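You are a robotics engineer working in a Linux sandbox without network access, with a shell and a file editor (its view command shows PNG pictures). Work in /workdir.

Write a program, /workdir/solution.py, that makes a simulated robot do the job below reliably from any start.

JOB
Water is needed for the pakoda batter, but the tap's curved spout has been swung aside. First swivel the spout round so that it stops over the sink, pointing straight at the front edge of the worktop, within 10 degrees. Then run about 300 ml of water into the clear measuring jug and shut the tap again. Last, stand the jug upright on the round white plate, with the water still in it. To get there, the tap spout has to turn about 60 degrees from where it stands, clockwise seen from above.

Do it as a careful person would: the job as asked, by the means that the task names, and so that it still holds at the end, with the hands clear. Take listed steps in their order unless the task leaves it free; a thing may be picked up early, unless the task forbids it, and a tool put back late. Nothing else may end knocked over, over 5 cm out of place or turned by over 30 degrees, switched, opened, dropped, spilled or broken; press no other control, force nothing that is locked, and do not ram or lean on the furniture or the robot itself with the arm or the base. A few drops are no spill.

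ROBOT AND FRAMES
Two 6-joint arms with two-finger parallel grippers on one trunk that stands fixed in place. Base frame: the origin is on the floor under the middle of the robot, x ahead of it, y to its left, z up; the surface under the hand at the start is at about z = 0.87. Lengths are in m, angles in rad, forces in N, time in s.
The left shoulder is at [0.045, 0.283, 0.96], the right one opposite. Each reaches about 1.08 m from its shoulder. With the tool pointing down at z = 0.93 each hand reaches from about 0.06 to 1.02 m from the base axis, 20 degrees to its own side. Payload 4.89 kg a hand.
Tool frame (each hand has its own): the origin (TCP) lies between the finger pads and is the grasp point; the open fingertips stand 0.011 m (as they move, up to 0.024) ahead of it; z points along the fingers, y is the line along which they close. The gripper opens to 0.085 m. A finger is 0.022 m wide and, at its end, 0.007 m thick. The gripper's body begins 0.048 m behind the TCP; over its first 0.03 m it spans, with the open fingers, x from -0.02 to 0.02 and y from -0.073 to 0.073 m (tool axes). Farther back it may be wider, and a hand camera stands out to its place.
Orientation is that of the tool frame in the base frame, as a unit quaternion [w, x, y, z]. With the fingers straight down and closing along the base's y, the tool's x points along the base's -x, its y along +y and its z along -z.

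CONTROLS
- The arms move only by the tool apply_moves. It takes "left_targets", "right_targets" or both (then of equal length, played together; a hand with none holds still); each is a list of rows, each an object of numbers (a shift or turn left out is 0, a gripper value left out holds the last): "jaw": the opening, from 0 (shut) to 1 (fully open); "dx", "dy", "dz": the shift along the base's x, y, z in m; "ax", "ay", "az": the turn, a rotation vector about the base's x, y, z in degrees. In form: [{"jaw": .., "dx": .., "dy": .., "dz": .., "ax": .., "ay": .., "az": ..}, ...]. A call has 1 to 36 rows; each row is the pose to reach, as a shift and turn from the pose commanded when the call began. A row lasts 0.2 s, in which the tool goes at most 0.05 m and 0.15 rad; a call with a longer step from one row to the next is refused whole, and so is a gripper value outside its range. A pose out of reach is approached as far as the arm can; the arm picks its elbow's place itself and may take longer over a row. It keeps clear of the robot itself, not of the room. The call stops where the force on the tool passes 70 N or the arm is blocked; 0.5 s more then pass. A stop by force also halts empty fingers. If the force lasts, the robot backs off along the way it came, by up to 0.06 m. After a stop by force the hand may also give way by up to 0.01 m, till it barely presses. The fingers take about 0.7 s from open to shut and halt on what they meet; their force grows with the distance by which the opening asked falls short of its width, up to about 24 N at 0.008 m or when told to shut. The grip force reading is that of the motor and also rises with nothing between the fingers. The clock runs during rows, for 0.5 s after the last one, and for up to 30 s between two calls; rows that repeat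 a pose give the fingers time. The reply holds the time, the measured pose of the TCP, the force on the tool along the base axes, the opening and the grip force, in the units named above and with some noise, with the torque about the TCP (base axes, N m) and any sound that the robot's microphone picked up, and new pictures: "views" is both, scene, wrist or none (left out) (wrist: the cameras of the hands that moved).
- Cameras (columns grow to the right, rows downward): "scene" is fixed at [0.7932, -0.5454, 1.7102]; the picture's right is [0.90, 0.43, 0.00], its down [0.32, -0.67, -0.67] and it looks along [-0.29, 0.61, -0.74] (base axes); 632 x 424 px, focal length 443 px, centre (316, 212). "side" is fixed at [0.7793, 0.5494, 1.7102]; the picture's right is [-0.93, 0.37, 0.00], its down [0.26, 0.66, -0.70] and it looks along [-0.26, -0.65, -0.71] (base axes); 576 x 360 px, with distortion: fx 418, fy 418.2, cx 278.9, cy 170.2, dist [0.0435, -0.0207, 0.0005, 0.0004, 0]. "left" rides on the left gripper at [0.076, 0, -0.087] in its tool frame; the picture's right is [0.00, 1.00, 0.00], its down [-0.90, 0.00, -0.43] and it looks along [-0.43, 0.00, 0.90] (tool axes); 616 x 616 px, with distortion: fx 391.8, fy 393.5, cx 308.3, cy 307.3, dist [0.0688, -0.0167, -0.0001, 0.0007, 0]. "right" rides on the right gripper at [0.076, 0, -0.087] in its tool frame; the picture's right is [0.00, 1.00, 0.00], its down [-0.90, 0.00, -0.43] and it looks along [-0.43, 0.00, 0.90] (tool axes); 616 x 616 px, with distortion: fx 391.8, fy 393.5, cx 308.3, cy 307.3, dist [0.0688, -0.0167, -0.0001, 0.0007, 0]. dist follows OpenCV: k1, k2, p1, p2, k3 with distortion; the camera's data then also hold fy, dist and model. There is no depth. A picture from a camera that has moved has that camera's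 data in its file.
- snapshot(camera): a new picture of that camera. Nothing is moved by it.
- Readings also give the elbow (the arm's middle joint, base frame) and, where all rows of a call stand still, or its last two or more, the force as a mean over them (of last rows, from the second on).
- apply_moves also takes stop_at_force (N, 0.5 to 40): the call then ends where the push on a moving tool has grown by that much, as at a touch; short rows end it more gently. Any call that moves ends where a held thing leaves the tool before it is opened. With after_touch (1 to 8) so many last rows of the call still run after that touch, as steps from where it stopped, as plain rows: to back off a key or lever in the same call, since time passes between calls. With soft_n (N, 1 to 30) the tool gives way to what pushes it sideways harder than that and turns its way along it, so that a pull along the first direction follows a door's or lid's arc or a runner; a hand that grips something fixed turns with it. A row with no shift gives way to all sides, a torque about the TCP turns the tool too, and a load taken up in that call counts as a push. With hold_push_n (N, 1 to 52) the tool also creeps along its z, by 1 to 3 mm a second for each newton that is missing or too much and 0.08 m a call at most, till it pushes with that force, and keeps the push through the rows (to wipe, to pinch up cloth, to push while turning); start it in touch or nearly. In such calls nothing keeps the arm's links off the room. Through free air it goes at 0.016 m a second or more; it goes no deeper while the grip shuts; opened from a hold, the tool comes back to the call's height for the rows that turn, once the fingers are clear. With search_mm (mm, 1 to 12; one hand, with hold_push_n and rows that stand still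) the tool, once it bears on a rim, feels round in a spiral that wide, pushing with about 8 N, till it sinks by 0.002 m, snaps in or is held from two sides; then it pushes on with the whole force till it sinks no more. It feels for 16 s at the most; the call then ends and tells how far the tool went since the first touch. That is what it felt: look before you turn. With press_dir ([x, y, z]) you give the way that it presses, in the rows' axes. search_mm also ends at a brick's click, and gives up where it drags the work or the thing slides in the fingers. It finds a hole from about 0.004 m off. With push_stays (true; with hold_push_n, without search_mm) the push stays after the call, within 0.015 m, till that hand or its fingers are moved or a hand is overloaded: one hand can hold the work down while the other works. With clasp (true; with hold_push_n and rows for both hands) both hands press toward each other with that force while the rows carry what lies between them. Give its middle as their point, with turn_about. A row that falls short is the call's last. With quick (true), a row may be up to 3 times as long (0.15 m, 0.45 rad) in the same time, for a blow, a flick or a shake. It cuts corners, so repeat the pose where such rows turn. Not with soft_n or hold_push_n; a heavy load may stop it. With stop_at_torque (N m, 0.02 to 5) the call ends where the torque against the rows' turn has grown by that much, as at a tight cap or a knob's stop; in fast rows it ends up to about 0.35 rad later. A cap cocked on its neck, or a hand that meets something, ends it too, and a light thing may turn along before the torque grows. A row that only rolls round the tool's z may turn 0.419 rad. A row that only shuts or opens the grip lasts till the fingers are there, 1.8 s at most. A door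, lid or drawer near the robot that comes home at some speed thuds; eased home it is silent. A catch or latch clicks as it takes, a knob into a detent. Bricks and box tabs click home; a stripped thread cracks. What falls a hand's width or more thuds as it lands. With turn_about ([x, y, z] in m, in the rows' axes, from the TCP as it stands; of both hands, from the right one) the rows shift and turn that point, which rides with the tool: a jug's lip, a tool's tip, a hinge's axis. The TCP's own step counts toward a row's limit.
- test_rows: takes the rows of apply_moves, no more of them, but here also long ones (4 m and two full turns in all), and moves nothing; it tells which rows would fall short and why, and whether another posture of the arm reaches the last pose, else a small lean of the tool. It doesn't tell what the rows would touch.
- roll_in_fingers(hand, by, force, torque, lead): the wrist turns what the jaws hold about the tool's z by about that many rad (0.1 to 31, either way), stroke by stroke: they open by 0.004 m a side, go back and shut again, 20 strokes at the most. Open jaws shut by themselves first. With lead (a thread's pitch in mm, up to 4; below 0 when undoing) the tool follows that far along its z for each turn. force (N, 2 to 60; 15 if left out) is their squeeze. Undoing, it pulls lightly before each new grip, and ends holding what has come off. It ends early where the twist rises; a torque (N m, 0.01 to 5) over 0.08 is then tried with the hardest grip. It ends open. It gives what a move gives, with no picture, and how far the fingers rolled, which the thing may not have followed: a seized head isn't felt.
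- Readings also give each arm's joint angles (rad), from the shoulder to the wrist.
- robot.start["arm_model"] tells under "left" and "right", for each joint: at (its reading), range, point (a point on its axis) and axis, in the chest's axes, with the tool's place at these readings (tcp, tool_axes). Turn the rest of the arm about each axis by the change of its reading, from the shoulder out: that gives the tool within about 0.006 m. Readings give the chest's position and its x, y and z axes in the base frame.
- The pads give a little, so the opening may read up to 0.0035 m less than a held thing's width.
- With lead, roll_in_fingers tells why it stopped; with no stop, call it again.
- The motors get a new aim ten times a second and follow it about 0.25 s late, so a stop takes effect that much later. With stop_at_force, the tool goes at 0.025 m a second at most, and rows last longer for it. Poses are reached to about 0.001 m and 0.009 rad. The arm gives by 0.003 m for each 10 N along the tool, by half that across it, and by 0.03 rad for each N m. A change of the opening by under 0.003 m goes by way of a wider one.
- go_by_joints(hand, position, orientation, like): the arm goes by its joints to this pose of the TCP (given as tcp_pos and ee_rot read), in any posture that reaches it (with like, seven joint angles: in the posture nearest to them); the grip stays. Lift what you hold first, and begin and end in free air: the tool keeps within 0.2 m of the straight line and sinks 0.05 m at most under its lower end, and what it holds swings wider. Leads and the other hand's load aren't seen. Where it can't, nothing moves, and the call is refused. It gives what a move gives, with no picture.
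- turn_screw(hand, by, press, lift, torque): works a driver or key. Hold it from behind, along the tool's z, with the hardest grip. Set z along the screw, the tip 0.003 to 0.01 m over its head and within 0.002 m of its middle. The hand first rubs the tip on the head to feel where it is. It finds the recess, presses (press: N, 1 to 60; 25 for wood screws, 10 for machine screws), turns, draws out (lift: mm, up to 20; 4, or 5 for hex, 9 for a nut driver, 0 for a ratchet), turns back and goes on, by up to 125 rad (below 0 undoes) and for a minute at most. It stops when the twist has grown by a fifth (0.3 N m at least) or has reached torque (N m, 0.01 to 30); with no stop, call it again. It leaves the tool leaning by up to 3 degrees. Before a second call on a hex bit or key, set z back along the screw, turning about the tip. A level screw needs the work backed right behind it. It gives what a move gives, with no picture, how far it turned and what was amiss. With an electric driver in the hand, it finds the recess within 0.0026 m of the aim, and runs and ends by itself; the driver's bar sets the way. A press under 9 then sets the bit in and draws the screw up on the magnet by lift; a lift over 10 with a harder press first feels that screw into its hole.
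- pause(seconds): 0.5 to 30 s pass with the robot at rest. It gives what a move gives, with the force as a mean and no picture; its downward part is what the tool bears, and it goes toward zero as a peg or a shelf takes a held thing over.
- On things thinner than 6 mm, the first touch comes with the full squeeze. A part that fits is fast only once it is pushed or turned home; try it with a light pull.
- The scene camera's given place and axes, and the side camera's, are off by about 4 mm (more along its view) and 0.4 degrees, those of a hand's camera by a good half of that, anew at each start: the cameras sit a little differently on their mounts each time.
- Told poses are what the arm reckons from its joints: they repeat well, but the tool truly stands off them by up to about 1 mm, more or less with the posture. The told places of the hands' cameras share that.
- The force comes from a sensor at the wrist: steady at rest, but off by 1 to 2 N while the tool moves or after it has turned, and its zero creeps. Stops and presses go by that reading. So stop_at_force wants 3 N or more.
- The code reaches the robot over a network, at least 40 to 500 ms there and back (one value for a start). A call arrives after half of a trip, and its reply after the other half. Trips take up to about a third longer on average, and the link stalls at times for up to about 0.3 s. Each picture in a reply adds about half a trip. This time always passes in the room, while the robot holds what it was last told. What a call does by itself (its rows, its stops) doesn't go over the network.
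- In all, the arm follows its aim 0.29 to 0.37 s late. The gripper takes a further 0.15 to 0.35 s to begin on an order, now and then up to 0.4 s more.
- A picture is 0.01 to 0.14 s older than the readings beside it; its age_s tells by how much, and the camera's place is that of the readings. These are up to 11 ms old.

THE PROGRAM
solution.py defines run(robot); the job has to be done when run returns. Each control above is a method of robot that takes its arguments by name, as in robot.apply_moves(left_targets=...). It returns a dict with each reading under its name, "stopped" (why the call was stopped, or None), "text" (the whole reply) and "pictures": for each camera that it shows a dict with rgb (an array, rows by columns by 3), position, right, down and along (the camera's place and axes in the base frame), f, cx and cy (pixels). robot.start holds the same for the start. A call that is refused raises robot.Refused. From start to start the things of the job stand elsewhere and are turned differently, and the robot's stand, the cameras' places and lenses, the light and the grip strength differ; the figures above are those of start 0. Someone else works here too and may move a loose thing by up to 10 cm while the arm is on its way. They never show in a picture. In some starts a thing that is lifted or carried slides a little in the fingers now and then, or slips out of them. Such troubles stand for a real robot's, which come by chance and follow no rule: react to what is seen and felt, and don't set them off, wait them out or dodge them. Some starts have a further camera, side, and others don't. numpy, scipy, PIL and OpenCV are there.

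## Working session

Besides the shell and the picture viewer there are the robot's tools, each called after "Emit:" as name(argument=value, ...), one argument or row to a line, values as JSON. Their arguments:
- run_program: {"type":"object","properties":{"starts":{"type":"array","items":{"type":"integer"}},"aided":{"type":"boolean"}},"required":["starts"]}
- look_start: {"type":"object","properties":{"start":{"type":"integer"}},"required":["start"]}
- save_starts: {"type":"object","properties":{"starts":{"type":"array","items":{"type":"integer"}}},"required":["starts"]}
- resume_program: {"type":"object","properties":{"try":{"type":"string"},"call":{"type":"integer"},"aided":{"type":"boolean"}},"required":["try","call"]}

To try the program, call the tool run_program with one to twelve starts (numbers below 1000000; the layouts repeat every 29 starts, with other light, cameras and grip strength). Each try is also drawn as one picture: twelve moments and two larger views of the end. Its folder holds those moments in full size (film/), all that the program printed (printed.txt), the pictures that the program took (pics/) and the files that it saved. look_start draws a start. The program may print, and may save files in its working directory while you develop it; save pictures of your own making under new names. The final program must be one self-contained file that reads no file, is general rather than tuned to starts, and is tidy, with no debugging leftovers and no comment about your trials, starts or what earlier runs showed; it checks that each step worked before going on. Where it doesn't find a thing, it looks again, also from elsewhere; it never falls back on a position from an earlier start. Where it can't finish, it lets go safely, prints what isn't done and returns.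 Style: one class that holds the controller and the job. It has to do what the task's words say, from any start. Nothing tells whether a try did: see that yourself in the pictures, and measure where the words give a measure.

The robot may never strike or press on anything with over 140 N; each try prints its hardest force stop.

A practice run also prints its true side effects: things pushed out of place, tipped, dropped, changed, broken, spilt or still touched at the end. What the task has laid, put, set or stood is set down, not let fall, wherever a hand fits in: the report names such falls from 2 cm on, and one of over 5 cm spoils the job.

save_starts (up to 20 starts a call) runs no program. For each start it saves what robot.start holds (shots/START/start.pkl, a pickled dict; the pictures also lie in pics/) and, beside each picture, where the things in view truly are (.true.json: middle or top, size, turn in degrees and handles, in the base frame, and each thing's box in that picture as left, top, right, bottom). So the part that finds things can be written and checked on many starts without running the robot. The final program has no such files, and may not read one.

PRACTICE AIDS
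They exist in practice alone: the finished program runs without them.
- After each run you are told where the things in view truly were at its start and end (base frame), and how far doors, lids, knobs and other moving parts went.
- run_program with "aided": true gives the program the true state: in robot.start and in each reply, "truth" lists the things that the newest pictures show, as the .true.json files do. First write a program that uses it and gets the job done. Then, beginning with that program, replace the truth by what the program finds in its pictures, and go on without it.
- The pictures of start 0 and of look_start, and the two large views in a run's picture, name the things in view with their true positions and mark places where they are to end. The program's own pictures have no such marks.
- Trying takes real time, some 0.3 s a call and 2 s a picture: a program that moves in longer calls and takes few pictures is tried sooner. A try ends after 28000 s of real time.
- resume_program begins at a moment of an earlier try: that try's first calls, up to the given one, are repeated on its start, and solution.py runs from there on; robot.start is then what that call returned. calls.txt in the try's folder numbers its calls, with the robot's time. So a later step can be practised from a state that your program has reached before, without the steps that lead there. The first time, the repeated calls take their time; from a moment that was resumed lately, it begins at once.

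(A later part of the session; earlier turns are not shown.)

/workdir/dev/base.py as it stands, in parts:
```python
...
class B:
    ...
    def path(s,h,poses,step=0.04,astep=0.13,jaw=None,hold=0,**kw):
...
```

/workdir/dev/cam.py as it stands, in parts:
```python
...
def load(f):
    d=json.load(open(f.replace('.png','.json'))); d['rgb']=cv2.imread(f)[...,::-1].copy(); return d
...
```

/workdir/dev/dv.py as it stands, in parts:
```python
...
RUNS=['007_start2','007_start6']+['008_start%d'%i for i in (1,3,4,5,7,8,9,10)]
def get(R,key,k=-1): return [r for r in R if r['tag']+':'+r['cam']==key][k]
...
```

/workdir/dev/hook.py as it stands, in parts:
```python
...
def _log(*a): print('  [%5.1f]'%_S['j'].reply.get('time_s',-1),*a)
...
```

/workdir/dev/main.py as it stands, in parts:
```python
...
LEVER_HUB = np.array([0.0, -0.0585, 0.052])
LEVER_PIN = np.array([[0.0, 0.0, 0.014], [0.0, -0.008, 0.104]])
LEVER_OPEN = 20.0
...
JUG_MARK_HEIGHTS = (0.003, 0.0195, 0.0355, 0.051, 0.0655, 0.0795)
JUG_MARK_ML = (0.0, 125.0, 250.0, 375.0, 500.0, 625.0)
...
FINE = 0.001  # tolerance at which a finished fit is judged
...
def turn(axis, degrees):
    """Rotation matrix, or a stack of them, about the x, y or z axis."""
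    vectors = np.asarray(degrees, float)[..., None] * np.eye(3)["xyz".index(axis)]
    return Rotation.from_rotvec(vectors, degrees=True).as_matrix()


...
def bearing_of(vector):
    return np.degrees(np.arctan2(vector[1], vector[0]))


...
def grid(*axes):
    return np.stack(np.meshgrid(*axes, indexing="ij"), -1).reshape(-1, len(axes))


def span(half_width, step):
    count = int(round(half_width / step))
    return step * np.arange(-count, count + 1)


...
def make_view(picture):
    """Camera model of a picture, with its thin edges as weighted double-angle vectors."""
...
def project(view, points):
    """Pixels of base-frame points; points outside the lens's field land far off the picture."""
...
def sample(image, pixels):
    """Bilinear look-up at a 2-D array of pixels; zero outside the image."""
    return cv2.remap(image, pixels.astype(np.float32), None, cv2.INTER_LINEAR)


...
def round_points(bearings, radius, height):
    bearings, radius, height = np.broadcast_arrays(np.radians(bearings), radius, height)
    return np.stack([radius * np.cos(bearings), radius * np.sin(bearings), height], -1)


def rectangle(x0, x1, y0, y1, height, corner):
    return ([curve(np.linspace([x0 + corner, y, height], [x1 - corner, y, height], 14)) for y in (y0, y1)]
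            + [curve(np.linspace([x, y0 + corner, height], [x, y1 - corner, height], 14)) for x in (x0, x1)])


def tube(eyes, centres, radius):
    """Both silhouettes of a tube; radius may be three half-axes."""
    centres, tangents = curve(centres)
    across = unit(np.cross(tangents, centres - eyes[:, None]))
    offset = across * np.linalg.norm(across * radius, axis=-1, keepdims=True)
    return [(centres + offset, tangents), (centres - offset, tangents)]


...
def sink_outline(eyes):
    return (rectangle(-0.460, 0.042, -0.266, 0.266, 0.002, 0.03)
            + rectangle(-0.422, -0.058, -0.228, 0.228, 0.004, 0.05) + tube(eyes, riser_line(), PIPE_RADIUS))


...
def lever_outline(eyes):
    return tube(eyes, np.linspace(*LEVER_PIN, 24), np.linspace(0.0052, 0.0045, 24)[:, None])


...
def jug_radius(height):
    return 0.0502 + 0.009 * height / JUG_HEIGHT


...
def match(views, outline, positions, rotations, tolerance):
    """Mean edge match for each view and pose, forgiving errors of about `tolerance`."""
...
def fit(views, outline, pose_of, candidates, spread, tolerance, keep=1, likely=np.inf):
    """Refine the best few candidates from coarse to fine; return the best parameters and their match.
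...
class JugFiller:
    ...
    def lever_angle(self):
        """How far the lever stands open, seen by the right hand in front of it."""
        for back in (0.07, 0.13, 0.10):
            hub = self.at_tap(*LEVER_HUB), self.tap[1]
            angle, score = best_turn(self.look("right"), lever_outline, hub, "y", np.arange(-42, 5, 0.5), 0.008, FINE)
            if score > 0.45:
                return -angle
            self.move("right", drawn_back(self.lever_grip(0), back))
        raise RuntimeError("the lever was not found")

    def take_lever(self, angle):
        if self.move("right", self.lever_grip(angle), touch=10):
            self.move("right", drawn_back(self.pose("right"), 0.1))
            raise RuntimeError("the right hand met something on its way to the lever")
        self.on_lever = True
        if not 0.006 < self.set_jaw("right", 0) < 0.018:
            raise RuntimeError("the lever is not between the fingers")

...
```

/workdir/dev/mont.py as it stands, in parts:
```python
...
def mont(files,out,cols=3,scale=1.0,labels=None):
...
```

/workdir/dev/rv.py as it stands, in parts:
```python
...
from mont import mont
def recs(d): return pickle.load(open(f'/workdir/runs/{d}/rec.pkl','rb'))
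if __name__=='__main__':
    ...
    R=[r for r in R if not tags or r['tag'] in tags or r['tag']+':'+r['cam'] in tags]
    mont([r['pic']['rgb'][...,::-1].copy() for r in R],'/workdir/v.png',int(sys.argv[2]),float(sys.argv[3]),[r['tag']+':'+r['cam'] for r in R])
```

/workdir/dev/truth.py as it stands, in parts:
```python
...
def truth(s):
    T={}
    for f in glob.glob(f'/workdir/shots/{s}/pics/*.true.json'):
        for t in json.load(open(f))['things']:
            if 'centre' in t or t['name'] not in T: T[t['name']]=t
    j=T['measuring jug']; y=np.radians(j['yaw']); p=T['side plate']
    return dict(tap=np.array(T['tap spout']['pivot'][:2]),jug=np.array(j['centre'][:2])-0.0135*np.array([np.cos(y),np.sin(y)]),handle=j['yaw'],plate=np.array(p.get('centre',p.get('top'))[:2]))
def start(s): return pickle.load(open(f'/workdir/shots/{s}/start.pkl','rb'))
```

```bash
        """Lead the lever through these angles and press it shut, all in one call."""
        stopped = self.play("right", [self.lever_grip(angle) for angle in [*angles, 0.0] + [LEVER_PRESSED_SHUT] * 3])
        if stopped:
            raise RuntimeError(f"the lever did not follow: {stopped}")

    def press_lever_shut(self):
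        self.play("right", interpolate(self.commanded["right"], [self.lever_grip(LEVER_PRESSED_SHUT)] * 3, 0.01))

    def leave_lever(self):
        self.set_jaw("right", 0.048)
        self.on_lever = False
        self.move("right", drawn_back(self.lever_grip(0), 0.1))

    def read_jug(self):
        """Water profile and weight (g, with a drifting zero) of the held jug."""
        self.pause(1.5)
        weight = -self.reply["left_mean force"][2] / 9.81 * 1000
        self.check_hold()
        return water_profile(self.hold.view, compose(self.pose("left"), self.hold.seen)), weight

    def run_water(self):
        """Open the tap in timed spells, reading the level after each; return the empty jug's profile."""
        empty, weight = self.read_jug()
        if self.water > 0:
            self.water, empty = water_in(empty) or self.water, 0 * empty
        self.take_lever(0)
        for _ in range(6):
            missing = WANTED_ML - self.water
            if missing < 15:
                return empty
            angles = lever_angles((0.6 * missing if missing > 200 else missing) / self.flow)
            before, self.water = self.water, self.water + self.flow * angles.sum()
            self.work_lever(angles)
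            profile, new_weight = self.read_jug()
            seen, weighed, weight = water_in(profile - empty), before + new_weight - weight, new_weight
            if seen is not None and min(abs(seen - self.water), abs(seen - weighed)) < 70:
                self.water = seen
            elif abs(weighed - self.water) > 90:
                self.water = weighed
            if self.water < before + 0.2 * self.flow * angles.sum() - 10:
                raise RuntimeError("no water runs into the jug")
            if self.water - before > 80:
                self.flow = (self.water - before) / angles.sum()
        raise RuntimeError(f"the jug holds only about {self.water:.0f} ml")

    def fill_jug(self):
        self.bring_under_tap()
        far = raised(drawn_back(self.lever_grip(0), 0.25), 0.05)
        self.move("right", far, drawn_back(self.lever_grip(0), 0.1), jaw=0.048)
        try:
            self.lever_angle()
            empty = self.run_water()
            self.leave_lever()
            self.make_sure_tap_is_shut(empty)
        finally:
            if self.on_lever:
                self.press_lever_shut()
                self.leave_lever()
            self.move("right", far)
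        print(f"The jug holds about {self.water:.0f} ml and the tap is shut.")

    def make_sure_tap_is_shut(self, empty):
        """The lever has to stand upright and the level has to stay."""
        for _ in range(3):
            before = water_in(self.read_jug()[0] - empty)
            angle = self.lever_angle()
            self.pause(2.0)
            after = water_in(self.read_jug()[0] - empty)
            rising = None not in (before, after) and after - before > 7
            if angle < 3 and not rising:
                return
            self.take_lever(max(angle, 0.0))
            self.press_lever_shut()
            self.leave_lever()
        raise RuntimeError("the tap does not shut")

    # ------------------------------------------------------------ the plate

    def jug_is_on_plate(self):
        """Look from the side whether the jug stands upright in the middle of the plate."""
        for shift in (0.0, 0.1):
            self.watch_worktop(shift)
            self.find_plate("right", "left")
            foot = self.jug_foot(self.look("right", "left", "scene"), self.plate)
            if foot is not None:
                return np.linalg.norm(foot - self.plate) < 0.02
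        return False

    def stand_jug_on_plate(self):
        self.watch_worktop()
        height = WORKTOP_Z + PLATE_RIM_Z + 0.022
        foot = self.held_jug()[0]
        if self.over_sink(foot):
            entry = self.at_tap(*SINK_ENTRY)
            self.carry(*[np.array([entry[0], entry[1], z]) for z in (foot[2], height)], facing=self.sink_facing())
        self.find_plate("right")
        for _ in range(5):
            self.carry(np.array([self.plate[0], self.plate[1], height]))
            before = self.plate
            self.find_plate("right", "left")
            hanging = self.held_jug()
            if np.linalg.norm(self.plate - before) < 0.006 and np.linalg.norm((hanging[0] - before)[:2]) < 0.006:
                break
        self.set_jug_down(self.plate)
        self.aim_camera("left", self.plate + self.tap[1] @ [-0.06, 0.22, 0.38], self.plate + 0.05 * UP)
        if not self.jug_is_on_plate():
            raise RuntimeError("the jug does not stand in the middle of the plate")
        print("The jug stands on the plate.")

    # ------------------------------------------------------------ the job

    def let_go_safely(self):
        """Stand a jug that is still held on what lies below it, and lift the left hand clear."""
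        if self.hold is not None and self.reply["left_gripper_width"] > 0.0015:
            foot = self.held_jug()[0]
            floor = WORKTOP_Z + (SINK_FLOOR_Z if self.over_sink(foot) else 0.0)
            self.move("left", self.hand_for(np.array([foot[0], foot[1], floor - 0.03])), step=0.003, touch=4)
        if self.hold is not None:
            self.release_jug()
        hand = self.pose("left")
        if self.over_sink(hand[0]) and hand[0][2] < WORKTOP_Z + 0.15:
            self.move("left", (self.at_tap(-0.36, 0.0, 0.12), hand[1]), (self.at_tap(-0.42, 0.05, 0.25), hand[1]))

    def do_remaining_steps(self):
        if self.tap is None:
            self.find_tap()
        if "turn the spout" in self.to_do:
            self.turn_spout()
            self.to_do.remove("turn the spout")
        self.pick_jug()
        if "fill the jug" in self.to_do:
            self.fill_jug()
            self.to_do.remove("fill the jug")
        self.stand_jug_on_plate()
        self.to_do.remove("stand the jug on the plate")

    def run(self):
        for _ in range(4):
            try:
                self.do_remaining_steps()
                return
            except (RuntimeError, self.robot.Refused) as trouble:
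                print(f"Trouble: {trouble}.")
            try:
                self.let_go_safely()
            except (RuntimeError, self.robot.Refused) as trouble:
                print(f"Trouble while letting go: {trouble}.")
                break
        print("Not done: " + ", ".join(self.to_do) + ".")


def run(robot):
    JugFiller(robot).run()
E
cat > dev/hook.py <<'E'


# ======== dev hook ========
import pickle as _pk, time as _t, functools as _ft
np.set_printoptions(precision=4,suppress=True,linewidth=200)
_REC=[]; _S={}
def _log(*a): print('  [%5.1f]'%_S['j'].reply.get('time_s',-1),*a)
def _wrapf(name,fmt):
    f=globals()[name]
    def g(*a,**k):
        r=f(*a,**k); _log(name,*fmt(a,r)); return r
    globals()[name]=g
_wrapf('locate',lambda a,r:(a[1].__name__,round(a[2],3),r[0],r[1].round(2)))
_wrapf('best_turn',lambda a,r:(a[1].__name__,r[0],round(r[1],2)))
_wrapf('water_in',lambda a,r:(r and round(r),'peak %.3f'%a[0].max()))
_wrapf('lever_angles',lambda a,r:(round(a[0]),len(r)))
def _wrapm(name,fmt):
    f=getattr(JugFiller,name)
    def g(s,*a,**k):
        r=f(s,*a,**k); o=fmt(s,a,r)
        if o is not None: _log(name,*o)
        return r
    setattr(JugFiller,name,g)
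def _ih(s,a,r):
    d=compose(r[0],inverse(a[1])); return (d[0]*1000).round(0),Rotation.from_matrix(d[1]).as_rotvec(degrees=True).round(0),round(r[1],2),'w',s.reply['left_gripper_width']
_wrapm('fit_in_hand',_ih)
_wrapm('read_jug',lambda s,a,r:('weight',round(r[1])))
_wrapm('play',lambda s,a,r:(a[0],r[:110],s.reply[a[0]+'_ft_force']) if r else (a[0],[l for l in s.reply['text'].split('\n') if 'reach' in l]) if 'reach' in s.reply['text'] else None)
_wrapm('work_lever',lambda s,a,r:(s.reply.get('right_mean force'),s.reply['right_gripper_width']))
_wrapm('take_lever',lambda s,a,r:(s.reply.get('right_mean force'),s.reply['right_gripper_width']))
_wrapm('plan_pinch',lambda s,a,r:('bearing %.0f pitch %.0f heading %.0f'%(bearing_of(a[0][1]@r[0])%360,np.degrees(np.arcsin(-r[1][2,2])),bearing_of(a[0][1]@r[1]@[1,0,0]*-1)),))
_wrapm('set_jug_down',lambda s,a,r:(a[0],))
def _look(s,*cams):
    out=[]
    for c in cams:
        r=s.robot.snapshot(camera=c); out.append(make_view(r['pictures'][c]))
        import inspect; st=[f.function for f in inspect.stack()[1:4]]
        _REC.append(dict(tag=st[0],stack=st,cam=c,pic=r['pictures'][c],last={k:v for k,v in s.reply.items() if k not in('pictures','truth')},hold=s.hold and dict(seen=s.hold.seen,first=s.hold.first_seen,planned=s.hold.planned)))
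    return out
JugFiller.look=_look
def run(robot):
    j=_S['j']=JugFiller(robot)
    try:
        j.run()
        if not j.to_do:
            j.move('right',camera_pose(j.plate+[-0.1,-0.22,0.17],j.plate+[0,0,0.05])); j.look('right'); _REC[-1]['tag']='level'
    finally:
        _log('cpu',_t.process_time(),'pictures',len(_REC)); _pk.dump(_REC,open('rec.pkl','wb'))
E
cat > dev/dv.py <<'E'
import sys; sys.path.insert(0,'/workdir/dev')
from main import *; from truth import truth,start; from rv import recs; from mont import mont
import time
np.set_printoptions(precision=3,suppress=True,linewidth=200)
def draw(view,items,scale=1,crop=None):
    im=cv2.resize(view.rgb[...,::-1].astype(np.uint8),None,fx=scale,fy=scale,interpolation=cv2.INTER_CUBIC); allp=[]
    for outline,p,R in items:
        P,_=placed(outline,view,np.array(p,float).reshape(1,3),np.array(R).reshape(1,3,3)); px=(project(view,P)[0]+0.5)*scale-0.5; allp.append(px)
        for u,v in px: cv2.circle(im,(int(round(u)),int(round(v))),1,(0,0,255),-1)
    if crop:
        px=np.vstack(allp); px=px[(px>0).all(1)&(px<im.shape[1]).all(1)]; c=((px.min(0)+px.max(0))/2).astype(int); c=np.clip(c,crop//2,np.array(im.shape[1::-1])-crop//2)
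        im=im[c[1]-crop//2:c[1]+crop//2,c[0]-crop//2:c[0]+crop//2]
    return im
RUNS=['007_start2','007_start6']+['008_start%d'%i for i in (1,3,4,5,7,8,9,10)]
def get(R,key,k=-1): return [r for r in R if r['tag']+':'+r['cam']==key][k]
def tj(r):
    t=[t for t in r['truth'] if t['name']=='measuring jug'][0]; y=np.radians(t['yaw'])
    return np.array([t['centre'][0]-0.0135*np.cos(y),t['centre'][1]-0.0135*np.sin(y),t['yaw'],t['foot_top_z'][0],t['tilt']])
E
cat > /tmp/a.py <<'E'
import sys; sys.path.insert(0,'dev')
from dv import *
for d in RUNS:
    R=recs(d); s=int(d.split('start')[1]); T=truth(s); st=start(s); t=time.time()
    V=[make_view(p) for p in st['pictures'].values()]
    f,sc=locate(V,sink_outline,0.87,grid(np.arange(0.65, 1.15, 0.012), np.arange(-0.2, 0.6, 0.012), span(9, 3)))
    f2,sc2=locate([make_view(get(R,'survey:left')['pic'])]+V,sink_outline,0.87,[f])
    hub=(np.array([*f2[:2],0.87])+LEVER_HUB,turn('z',f2[2])); o=[]
    for k in('lever far:right','lever done:right'):
        r=get(R,k); o+=[np.round(best_turn([make_view(r['pic'])],lever_outline,hub,'y',np.arange(-42,5,0.5),0.008,FINE),2),[t['now'] for t in r['truth'] if t['name']=='tap lever']]
    print(d,(f[:2]-T['tap'])*1000,(f2[:2]-T['tap'])*1000,f2[2].round(1),sc2,*o,round(time.time()-t,1))
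for P in [(0.96,0.255),(0.96,0.205),(0.96,0.155),(0.91,0.255),(0.86,0.155)]:
    print(P,[round(reach_margin('right',drawn_back((np.array([*P,0.87])+LEVER_HUB+[0,-0.0065,0.085],pointing(33,p)),0.01)),3) for p in (30,26,22,20,18)])
print(camera_pose(np.array([0.36,-0.52,1.27]),np.array([0.62,-0.17,0.9])))
E
python3 /tmp/a.py; python3 -c "
import sys; sys.path.insert(0,'dev')
from base import *; print(look_pose(np.array([0.36,-0.52,1.27]),[0.62,-0.17,0.9],[0,0,-1]))"
```

```text
007_start2 [0.5   1.346] [-0.714  3.189] -0.0 [0.564 0.396 0.314 0.497 0.551] [0.   0.65] [0.0] [-5.    0.93] [2.4] 3.5
007_start6 [ 2.224 -0.51 ] [ 1.998 -0.046] -0.1 [0.553 0.62  0.282 0.482 0.657] [-8.    0.67] [0.0] [-1.5  0.9] [1.9] 3.4
008_start1 [ 0.127 -5.847] [ 1.652 -4.644] -0.5 [0.559 0.607 0.295 0.518 0.636] [0.   0.75] [0.0] [-4.5   0.92] [3.1] 3.3
008_start3 [ 2.045 -4.249] [ 2.352 -3.323] -0.7 [0.439 0.589 0.196 0.523 0.358] [1.   0.72] [0.0] [-2.5   0.96] [2.6] 3.4
008_start4 [ 5.363 -3.226] [ 5.428 -2.468] -0.3 [0.562 0.641 0.333 0.557 0.655] [-3.5   0.67] [0.0] [-5.5   0.87] [2.1] 3.3
008_start5 [ 0.181 -1.771] [ 0.602 -2.063] -0.4 [0.429 0.596 0.27  0.354 0.573] [-2.   0.7] [0.0] [-3.    0.91] [2.1] 3.3
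008_start7 [ 2.478 -0.808] [1.659 0.517] -0.0 [0.449 0.544 0.339 0.458 0.648] [-0.5   0.67] [0.0] [-5.    0.91] [2.2] 3.4
008_start8 [-2.775  3.016] [-2.304  2.232] -0.2 [0.598 0.55  0.298 0.527 0.413] [-3.   0.7] [0.0] [-2.5   0.94] [2.7] 3.3
008_start9 [ 0.724 -5.587] [ 0.615 -5.065] -0.6 [0.536 0.594 0.253 0.54  0.643] [-1.    0.64] [0.0] [-4.    0.86] [3.0] 3.4
008_start10 [-3.469 -5.043] [-2.784 -4.084] -0.1 [0.534 0.638 0.279 0.512 0.655] [-1.    0.69] [0.0] [-4.    0.93] [2.6] 3.5
(0.96, 0.255) [np.float64(0.004), np.float64(0.008), np.float64(0.01), np.float64(0.01), np.float64(0.01)]
(0.96, 0.205) [np.float64(0.031), np.float64(0.036), np.float64(0.038), np.float64(0.038), np.float64(0.038)]
(0.96, 0.155) [np.float64(0.057), np.float64(0.061), np.float64(0.064), np.float64(0.064), np.float64(0.064)]
(0.91, 0.255) [np.float64(0.045), np.float64(0.049), np.float64(0.051), np.float64(0.052), np.float64(0.052)]
(0.86, 0.155) [np.float64(0.144), np.float64(0.148), np.float64(0.151), np.float64(0.151), np.float64(0.151)]
(array([ 0.423, -0.436,  1.222]), array([[-0.544, -0.803,  0.244],
       [-0.732,  0.596,  0.329],
       [-0.41 ,  0.   , -0.912]]))
(array([ 0.42257553, -0.43576372,  1.22169315]), array([[-5.44166996e-01, -8.02743848e-01,  2.43894638e-01],
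       [-7.32532495e-01,  5.96324001e-01,  3.28319705e-01],
       [-4.08996850e-01,  2.77555756e-17, -9.12535795e-01]]))
```

```bash
cd /workdir && cat > /tmp/a.py <<'E'
import sys; sys.path.insert(0,'dev')
from dv import *
D=[]
for d in RUNS:
    R=recs(d); s=int(d.split('start')[1]); T=truth(s)
    for k in('lever far:right','lever near:right','lever done:right'):
        r=get(R,k); D.append((d,k,make_view(r['pic']),np.array([*T['tap'],0.87])+LEVER_HUB,[t['now'] for t in r['truth'] if t['name']=='tap lever'][0]))
M=dict(y1=-0.008,x1=0.0,r0=0.0052,r1=0.0045)
def out(eyes): return tube(eyes,np.linspace([0,0,0.02],[M['x1'],M['y1'],0.10],24),np.linspace(M['r0'],M['r1'],24)[:,None])
n=turn('z',33)[:,1]; sh=span(0.008,0.0004)
def sc(e,a): return match([e[2]],out,e[3]+sh[:,None]*n,turn('y',np.full(len(sh),-a)),FINE).max()
tot=lambda:np.mean([sc(e,e[4]) for e in D])
for it in range(2):
    for k in('y1','r0','r1'):
        v0=M[k]; best=(tot(),v0)
        for j in range(-6,7):
            M[k]=v0+j*(0.0004 if k=='y1' else 0.00015); best=max(best,(tot(),M[k]))
        M[k]=round(best[1],5)
    print(tot(),M)
A=np.arange(-10,20,0.5)
for i in range(0,len(D),3): print(D[i][0],[(e[4],A[np.argmax([sc(e,a) for a in A])].item(),round(sc(e,e[4]).item(),2)) for e in D[i:i+3]])
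# sink edges
V=[]
for s in range(29):
    st=start(s); T=truth(s); V+=[(make_view(p),np.array([[*T['tap'],0.87]])) for k,p in st['pictures'].items() if k in('left','right')]
for d in RUNS:
    R=recs(d); T=truth(int(d.split('start')[1])); V+=[(make_view(get(R,k)['pic']),np.array([[*T['tap'],0.87]])) for k in('survey:left','survey:right','jug look:left')]
off=span(0.012,0.002)
for name,(x0,x1,y0,y1,z,c) in dict(outer=(-0.460, 0.042, -0.266, 0.266, 0.002, 0.03),inner=(-0.422, -0.058, -0.228, 0.228, 0.004, 0.05)).items():
    for i,e in enumerate(rectangle(x0,x1,y0,y1,z,c)):
        ax=np.eye(3)[1 if i<2 else 0]
        S=np.mean([match([v],lambda eyes:[e],P+off[:,None]*ax,np.tile(np.eye(3),(len(off),1,1)),FINE)[0] for v,P in V],0)
        print(name,['y0','y1','x0','x1'][i],(S*100).round().astype(int))
E
python3 /tmp/a.py
```

```text
0.8832957060647978 {'y1': -0.006, 'x1': 0.0, 'r0': 0.0046, 'r1': 0.0036}
0.8993247130421403 {'y1': -0.0048, 'x1': 0.0, 'r0': 0.00475, 'r1': 0.0027}
007_start2 [(0.0, -2.5, 0.72), (0.0, -1.5, 0.97), (2.4, 4.0, 0.97)]
007_start6 [(0.0, 2.5, 1.0), (0.0, 3.0, 1.0), (1.9, 1.0, 1.0)]
008_start1 [(0.0, -0.5, 0.79), (0.0, 0.0, 0.99), (3.1, 3.5, 1.02)]
008_start3 [(0.0, 0.5, 0.72), (0.0, -0.5, 0.97), (2.6, 3.5, 1.0)]
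008_start4 [(0.0, 1.5, 0.67), (0.0, -3.0, 0.9), (2.1, 0.0, 0.93)]
008_start5 [(0.0, 2.0, 0.73), (0.0, 3.5, 0.96), (2.1, 2.0, 0.99)]
008_start7 [(0.0, 0.5, 0.74), (0.0, 3.0, 0.97), (2.2, 2.5, 1.01)]
008_start8 [(0.0, -4.5, 0.71), (0.0, 0.0, 0.97), (2.7, 4.0, 0.98)]
008_start9 [(0.0, -2.0, 0.66), (0.0, -2.5, 0.9), (3.0, 3.0, 0.95)]
008_start10 [(0.0, 1.0, 0.76), (0.0, 3.5, 0.99), (2.6, 0.0, 1.02)]
outer y0 [11 16 23 33 42 41 33 24 17 14 14 15 15]
outer y1 [ 9  8  8  9 11 14 19 20 19 14  7  5  4]
outer x0 [ 2  2  4  9 18 29 33 32 28 22 17 13 12]
outer x1 [19 18 17 15 15 17 22 26 29 31 30 27 23]
inner y0 [ 8 15 25 38 46 45 39 29 18 11  8  5  5]
inner y1 [ 7  7  8 11 17 24 27 26 21 15 10  5  3]
inner x0 [ 4  3  7 16 29 36 34 26 16  7  1 -1 -2]
inner x1 [ 3  5  9 16 25 33 40 46 50 48 42 36 28]
```

```bash
cd /workdir && python3 - <<'E'
s=open('dev/main.py').read()
s=s.replace("rectangle(-0.460, 0.042, -0.266, 0.266, 0.002, 0.03)","rectangle(-0.460, 0.047, -0.269, 0.268, 0.002, 0.03)").replace("rectangle(-0.422, -0.058, -0.228, 0.228, 0.004, 0.05)","rectangle(-0.424, -0.054, -0.231, 0.228, 0.004, 0.05)")
s=s.replace("LEVER_PIN = np.array([[0.0, 0.0, 0.014], [0.0, -0.008, 0.104]])","LEVER_PIN = np.array([[0.0, 0.0, 0.02], [0.0, -0.006, 0.10]])").replace("np.linspace(0.0052, 0.0045, 24)","np.linspace(0.0048, 0.0036, 24)")
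s=s.replace("np.arange(-42, 5, 0.5), 0.008, FINE","np.arange(-42, 1, 1.0), 0.008, FINE").replace("if angle < 3 and not rising:","if angle < 10 and not rising:").replace("self.take_lever(max(angle, 0.0))","self.take_lever(angle if angle >= 10 else 2.0)")
open('dev/main.py','w').write(s)
E
cat dev/main.py dev/hook.py > solution.py; python3 -c "import solution"
```

```text
(no output)
```

Emit:
run_program(
  starts=[31,32],
)

```text
start 31: the program ran to its end; ended at 151 s after 94 calls; force stops 0; side effects: none; picture: runs/010_start31/film.png
truly, at the start (base frame, m): tap spout middle [0.921, 0.088, 1.142], turned to 60.0 degrees (shut 0.0, open 60.0); measuring jug middle [0.793, -0.197, 0.942], turned -102.0 degrees; side plate top [0.55, -0.21, 0.876], turned -90.0 degrees; side plate middle [0.55, -0.21, 0.88], turned -90.0 degrees
truly, at the end (base frame, m): tap spout middle [0.882, 0.155, 1.142], turned to 0.0 degrees (shut 0.0, open 60.0); measuring jug middle [0.545, -0.225, 0.949], turned -101.0 degrees; side plate top [0.55, -0.21, 0.876], turned -90.0 degrees; side plate middle [0.55, -0.21, 0.88], turned -90.0 degrees; kitchen scale tare button middle [0.884, -0.495, 0.889], slid to -0.0 (shut 0.0, open 0.002)
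truly, parts that move: tap spout turns from 0 (shut) to 60 (open) degrees: 60 at the start, 0 to 60 on the way, 0 at the end; tap lever turns from 0 (shut) to 40 (open) degrees: 0 at the start, 0 to 0 on the way, -0 at the end; kitchen scale tare button slides from 0 (shut) to 2 (open) mm: -0 at the start, -0 to -0 on the way, -0 at the end
outline 0.0 0.69
The spout stands 0.0 degrees from straight.
  [ 36.7] locate jug_body_outline 0.87 [ 0.7942 -0.1823] [0.72 0.69 0.9  0.7 ]
  [ 41.7] locate jug_body_outline 0.87 [ 0.7965 -0.1859] [0.78]
  [ 41.7] best_turn jug_outline -104.0 0.77
  [ 41.7] plan_pinch bearing 185 pitch 70 heading -86
  [ 45.8] locate jug_body_outline 0.87 [ 0.7941 -0.1846] [0.63]
  [ 47.3] locate jug_body_outline 0.87 [ 0.7941 -0.1846] [0.64]
  [ 52.1] locate jug_body_outline 0.87 [ 0.7944 -0.1845] [0.57]
  [ 54.3] fit_in_hand [-1. -4. -1.] [-0. -1.  2.] 0.67 w 0.0061
  [ 56.5] fit_in_hand [ 0.  0. -1.] [0. 0. 0.] 0.62 w 0.0061
  [ 58.4] fit_in_hand [-1. -0.  0.] [-0.  0. -1.] 0.57 w 0.0061
  [ 62.5] fit_in_hand [ 0. -0. -0.] [0. 0. 0.] 0.63 w 0.0061
  [ 65.9] fit_in_hand [0. 0. 0.] [0. 0. 0.] 0.61 w 0.0061
  [ 68.5] fit_in_hand [-0. -0.  0.] [ 0. -0.  0.] 0.66 w 0.0061
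  [ 74.0] best_turn lever_outline 0.0 1.0
  [ 76.4] fit_in_hand [-0. -0.  0.] [ 0. -0.  0.] 0.65 w 0.0061
  [ 76.4] read_jug weight 248
  [ 84.4] take_lever [-1.36, 1.87, -0.47] 0.0122
  [ 84.4] lever_angles 529 29
  [ 91.8] work_lever [-18.56, 3.41, -1.37] 0.0112
  [ 93.9] fit_in_hand [-0. -0.  0.] [ 0. -0.  0.] 0.62 w 0.0061
  [ 93.9] read_jug weight 373
  [ 93.9] water_in 162 peak 0.023
  [ 93.9] lever_angles 450 25
  [101.3] work_lever [-14.59, 4.8, -0.94] 0.0112
  [103.5] fit_in_hand [-0.  0.  0.] [ 0. -0.  0.] 0.6 w 0.0061
  [103.5] read_jug weight 533
  [103.5] water_in 300 peak 0.010
  [111.0] fit_in_hand [ 0. -0.  0.] [ 0. -0.  0.] 0.64 w 0.0061
  [111.0] read_jug weight 540
  [111.0] water_in 298 peak 0.026
  [111.0] best_turn lever_outline 0.0 0.99
  [116.9] fit_in_hand [ 0. -0.  0.] [ 0. -0.  0.] 0.61 w 0.0061
  [116.9] read_jug weight 546
  [116.9] water_in 298 peak 0.034
The jug holds about 300 ml and the tap is shut.
  [126.9] fit_in_hand [ 0. -0. -0.] [ 0. -0.  1.] 0.64 w 0.0061
  [126.9] locate plate_outline 0.87 [ 0.5469 -0.2063] [0.94 0.98 0.92]
  [132.3] fit_in_hand [ 0.  0. -0.] [ 0. -0.  0.] 0.61 w 0.0061
  [132.3] locate plate_outline 0.87 [ 0.548 -0.209] [0.75 0.41 0.79 0.71]
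  [138.9] play left stopped in row 10 (left hand): the force on the tool changed by as much as was asked; the commanded pose now l [-0.6, -0.3, -2.1]
  [142.9] set_jug_down [ 0.548 -0.209  0.876]
  [146.2] locate plate_outline 0.87 [ 0.5475 -0.209 ] [0.8  0.7  0.83 0.77]
  [146.2] locate jug_body_outline 0.876 [ 0.5465 -0.2107] [0.6  0.7  0.78]
The jug stands on the plate.
  [150.7] cpu 17.673874385 pictures 49

start 32: the program ran to its end; ended at 163 s after 104 calls; force stops 0; side effects: none; picture: runs/010_start32/film.png
truly, at the start (base frame, m): tap spout middle [0.821, 0.138, 1.142], turned to 60.0 degrees (shut 0.0, open 60.0); measuring jug middle [0.691, -0.183, 0.942], turned 153.0 degrees; side plate top [0.423, -0.151, 0.876], turned 87.0 degrees; side plate middle [0.423, -0.151, 0.88], turned 87.0 degrees; lid middle [0.84, -0.15, 1.109], turned -90.0 degrees
truly, at the end (base frame, m): tap spout middle [0.782, 0.206, 1.142], turned to -0.7 degrees (shut 0.0, open 60.0); measuring jug middle [0.412, -0.161, 0.949], turned -142.0 degrees; side plate top [0.423, -0.151, 0.876], turned 87.0 degrees; side plate middle [0.423, -0.151, 0.88], turned 87.0 degrees
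truly, parts that move: tap spout turns from 0 (shut) to 60 (open) degrees: 60 at the start, -0.7 to 60 on the way, -0.7 at the end; tap lever turns from 0 (shut) to 40 (open) degrees: 0 at the start, 0 to 0.1 on the way, 0 at the end; kitchen scale tare button slides from 0 (shut) to 2 (open) mm: -0 at the start, -0 to -0 on the way, -0 at the end
0 0.68
  [ 42.3] plan_pinch bearing 100 pitch 86 heading 10
  [ 46.3] locate jug_body_outline 0.87 [ 0.6121 -0.0782] [0.2]
  [ 49.5] locate jug_body_outline 0.87 [ 0.6507 -0.1736] [0.75 0.29 0.65 0.61]
  [ 53.6] locate jug_body_outline 0.87 [ 0.6482 -0.1737] [0.55]
  [ 53.6] best_turn jug_outline 152.0 0.71
  [ 53.6] plan_pinch bearing 80 pitch 86 heading -10
  [ 57.0] locate jug_body_outline 0.87 [ 0.6484 -0.173 ] [0.6]
  [ 58.6] locate jug_body_outline 0.87 [ 0.6483 -0.173 ] [0.6]
  [ 63.3] locate jug_body_outline 0.87 [ 0.6484 -0.1733] [0.53]
  [ 65.8] fit_in_hand [ 1.  0. -4.] [-0.  0.  0.] 0.68 w 0.0048
  [ 67.9] fit_in_hand [ 0.  0. -1.] [-0. -0. -0.] 0.68 w 0.0048
  [ 72.3] fit_in_hand [2. 1. 1.] [-0. -1. -2.] 0.67 w 0.0032
  [ 75.5] fit_in_hand [-2.  1.  3.] [-0. -0.  2.] 0.63 w 0.0032
  [ 78.2] fit_in_hand [2. 1. 2.] [-0. -0. -2.] 0.67 w 0.0032
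  [ 83.8] best_turn lever_outline 0.0 0.93
  [ 86.3] fit_in_hand [-1.  1.  2.] [-0. -0.  1.] 0.67 w 0.0032
  [ 86.3] read_jug weight 401
  [ 94.3] take_lever [0.34, -0.91, 0.2] 0.012
  [ 94.3] lever_angles 529 29
  [101.6] work_lever [-14.44, -4.76, 0.62] 0.0112
  [103.8] fit_in_hand [1. 0. 3.] [-1. -0. -1.] 0.67 w 0.0032
  [103.8] read_jug weight 611
  [103.8] water_in 189 peak 0.137
  [103.8] lever_angles 309 18
  [109.9] work_lever [-15.98, -4.63, 1.02] 0.0112
  [112.0] fit_in_hand [1. 0. 2.] [-0. -0. -0.] 0.67 w 0.0032
  [112.0] read_jug weight 705
  [112.0] water_in 298 peak 0.127
  [119.0] fit_in_hand [-0.  0.  3.] [-1. -0.  0.] 0.66 w 0.0032
  [119.0] read_jug weight 722
  [119.0] water_in 296 peak 0.139
  [119.0] best_turn lever_outline -1.0 0.93
  [125.0] fit_in_hand [-0.  0.  3.] [-1. -0.  0.] 0.67 w 0.0032
  [125.0] read_jug weight 723
  [125.0] water_in 296 peak 0.140
The jug holds about 298 ml and the tap is shut.
  [135.0] fit_in_hand [-3. -0.  8.] [-1.  0.  0.] 0.64 w 0.0032
  [135.0] locate plate_outline 0.87 [ 0.424  -0.1514] [0.87 0.81 0.81]
  [140.7] fit_in_hand [-1.  0.  3.] [-1. -0.  1.] 0.63 w 0.0032
  [140.7] locate plate_outline 0.87 [ 0.4239 -0.1518] [0.72 0.36 0.69 0.72]
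  [147.6] play left stopped in row 11 (left hand): the force on the tool changed by as much as was asked; the commanded pose now l [-0.3, -0.4, -3.2]
  [151.3] set_jug_down [ 0.4239 -0.1518  0.876 ]
  [157.2] locate plate_outline 0.87 [ 0.4239 -0.1526] [0.73 0.68 0.67 0.74]
  [157.2] locate jug_body_outline 0.876 [ 0.4251 -0.1522] [0.52 0.45 0.67]
The jug stands on the plate.
  [162.4] cpu 19.161917544 pictures 56
```

```bash
cd /workdir && head -22 runs/010_start32/printed.txt | cut -c1-150 && ls runs/010_start32 runs/010_start32/film
```

```text
  [  0.0] locate sink_outline 0.87 [0.8619 0.208  0.1057] [0.69 0.25 0.61 0.58]
  [  5.3] locate sink_outline 0.87 [ 0.8615  0.2068 -0.1056] [0.55 0.69 0.25 0.61 0.59]
  [  9.2] best_turn spout_outline 58.5 0.52
  [ 29.9] best_turn spout_outline 0.0 0.62
The spout stands 0.0 degrees from straight.
  [ 36.8] locate jug_body_outline 0.87 [ 0.7058 -0.1915] [0.66 0.65 0.68 0.62]
  [ 42.3] locate jug_body_outline 0.87 [ 0.7036 -0.1906] [0.58]
  [ 42.3] best_turn jug_outline 152.0 0.68
  [ 42.3] plan_pinch bearing 100 pitch 86 heading 10
  [ 46.3] locate jug_body_outline 0.87 [ 0.6121 -0.0782] [0.2]
  [ 49.5] locate jug_body_outline 0.87 [ 0.6507 -0.1736] [0.75 0.29 0.65 0.61]
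  [ 53.6] locate jug_body_outline 0.87 [ 0.6482 -0.1737] [0.55]
  [ 53.6] best_turn jug_outline 152.0 0.71
  [ 53.6] plan_pinch bearing 80 pitch 86 heading -10
  [ 57.0] locate jug_body_outline 0.87 [ 0.6484 -0.173 ] [0.6]
  [ 58.6] locate jug_body_outline 0.87 [ 0.6483 -0.173 ] [0.6]
  [ 63.3] locate jug_body_outline 0.87 [ 0.6484 -0.1733] [0.53]
  [ 65.8] fit_in_hand [ 1.  0. -4.] [-0.  0.  0.] 0.68 w 0.0048
  [ 67.9] fit_in_hand [ 0.  0. -1.] [-0. -0. -0.] 0.68 w 0.0048
  [ 72.3] fit_in_hand [2. 1. 1.] [-0. -1. -2.] 0.67 w 0.0032
  [ 75.5] fit_in_hand [-2.  1.  3.] [-0. -0.  2.] 0.63 w 0.0032
  [ 78.2] fit_in_hand [2. 1. 2.] [-0. -0. -2.] 0.67 w 0.0032
runs/010_start32:
calls.txt
film
film.png
pics
printed.txt
rec.pkl
solution.py

runs/010_start32/film:
00_0s.png
01_20s.png
02_31s.png
03_43s.png
04_50s.png
05_60s.png
06_78s.png
07_92s.png
08_117s.png
09_136s.png
10_151s.png
11_163s.png
```

View /workdir/runs/010_start32/film.png

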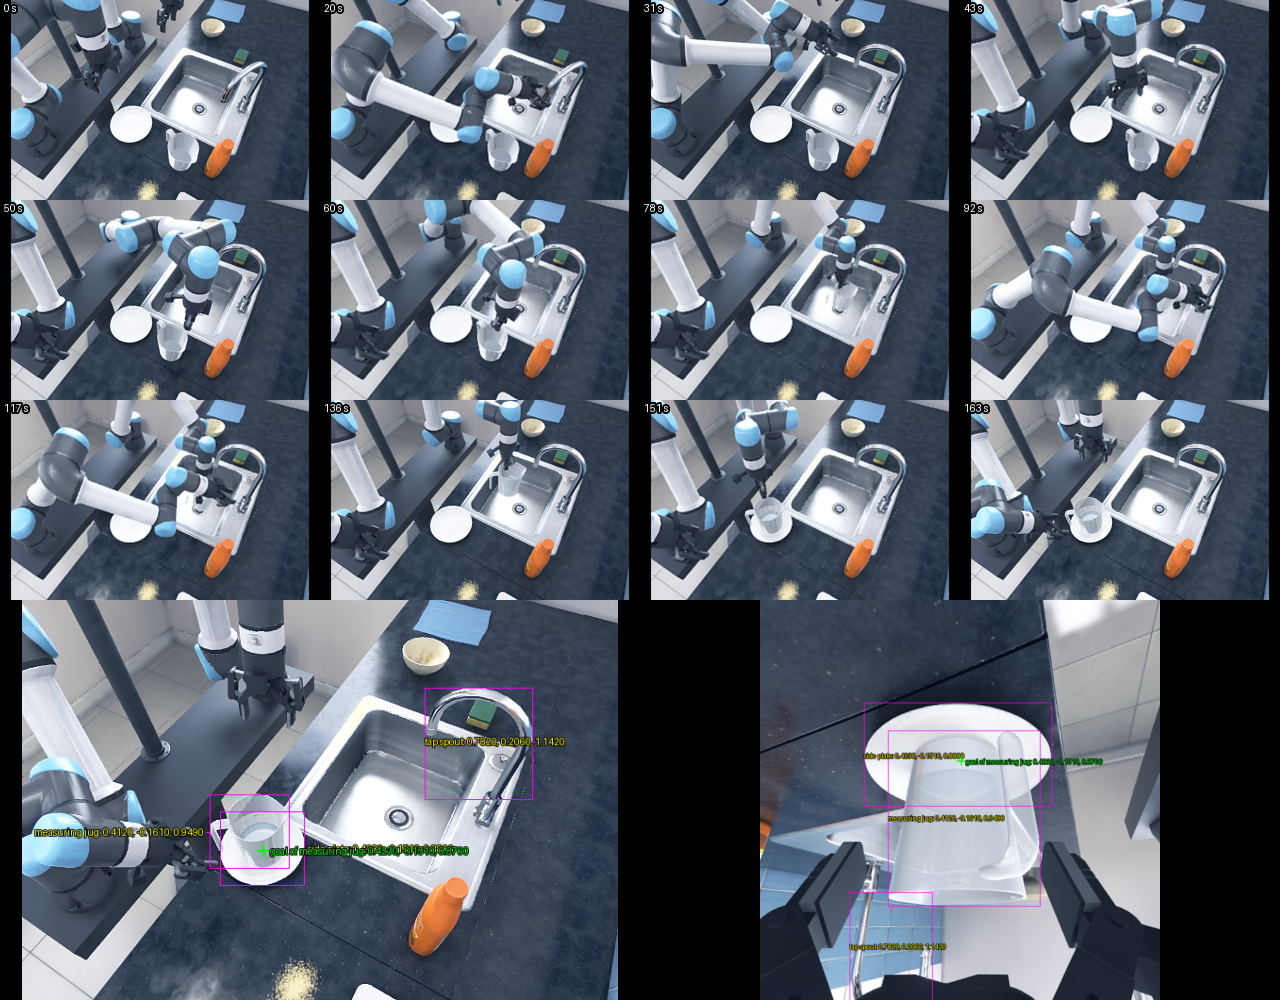

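```bash
cd /workdir && python3 - <<'E'
s=open('dev/hook.py').read()
s=s.replace("def _log(*a): print('  [%5.1f]'%_S['j'].reply.get('time_s',-1),*a)","def _log(*a):\n    with open('log.txt','a') as f: print('[%5.1f]'%_S['j'].reply.get('time_s',-1),*a,file=f)")
open('dev/hook.py','w').write(s)
E
cat > dev/lev.py <<'E'
import sys,glob,pickle,os,re; sys.path.insert(0,'/workdir/dev')
from dv import *
ims=[];L=[]
for d in sorted(sum([glob.glob('/workdir/runs/%s*'%a) for a in sys.argv[1:]],[])):
    r=pickle.load(open(d+'/rec.pkl','rb'))[-1]
    if r['tag']!='level': print(d,'no level picture'); continue
    v=make_view(r['pic']); c=v.eye+[0.1,0.22,-0.17]
    po=lambda q:(c+q,turn('z',0*q[:,0]))
    q,sc=fit([v],jug_body_outline,po,grid(span(0.02,0.004),span(0.02,0.004),span(0.006,0.003)),[0.002]*3,0.003,3); J=c+q
    b=bearing_of(v.eye-J); H=np.arange(0.07,-0.005,-0.00025)[:,None]
    def un(a,inner): return sample(v.rgb,project(v,J+round_points(b+a,jug_radius(H)-inner,H)))
    im=un(np.linspace(-60,60,260),0.0017); g=np.log(im[...,0]+5)
    s=np.median(gaussian_filter1d(gaussian_filter1d(g,3,axis=1),3,axis=0,order=1),axis=1); s[(H[:,0]<0.025)|(H[:,0]>0.062)]=-1; h=H[s.argmax(),0]
    im=im[...,::-1]; lo,hi=np.percentile(im[:,50:-50].mean(2),[3,97]); im=np.clip((im-lo)/(hi-lo)*200+30,0,255).astype(np.uint8).copy()
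    for hh,col in((0.0355,(0,0,255)),(0.0417,(0,255,0)),(0.051,(0,0,255)),(0,(0,255,255))): k=int((0.07-hh)/0.00025); im[k,:25]=im[k,-25:]=col
    ml=np.interp(h,JUG_MARK_HEIGHTS,JUG_MARK_ML); n=os.path.basename(d); ims.append(im); L.append('%s %.0f'%(n[4:],ml))
    print(n,'side view %.0f ml'%ml,'fit %.2f'%sc,'| program:',re.findall(r'holds about (\d+)',open(d+'/printed.txt').read()))
mont(ims,'/workdir/v.png',6,1,L)
E
python3 dev/lev.py 010; cat dev/main.py dev/hook.py > solution.py
```

```text
010_start31 side view 306 ml fit 0.64 | program: ['300']
010_start32 side view 298 ml fit 0.61 | program: ['298']
```

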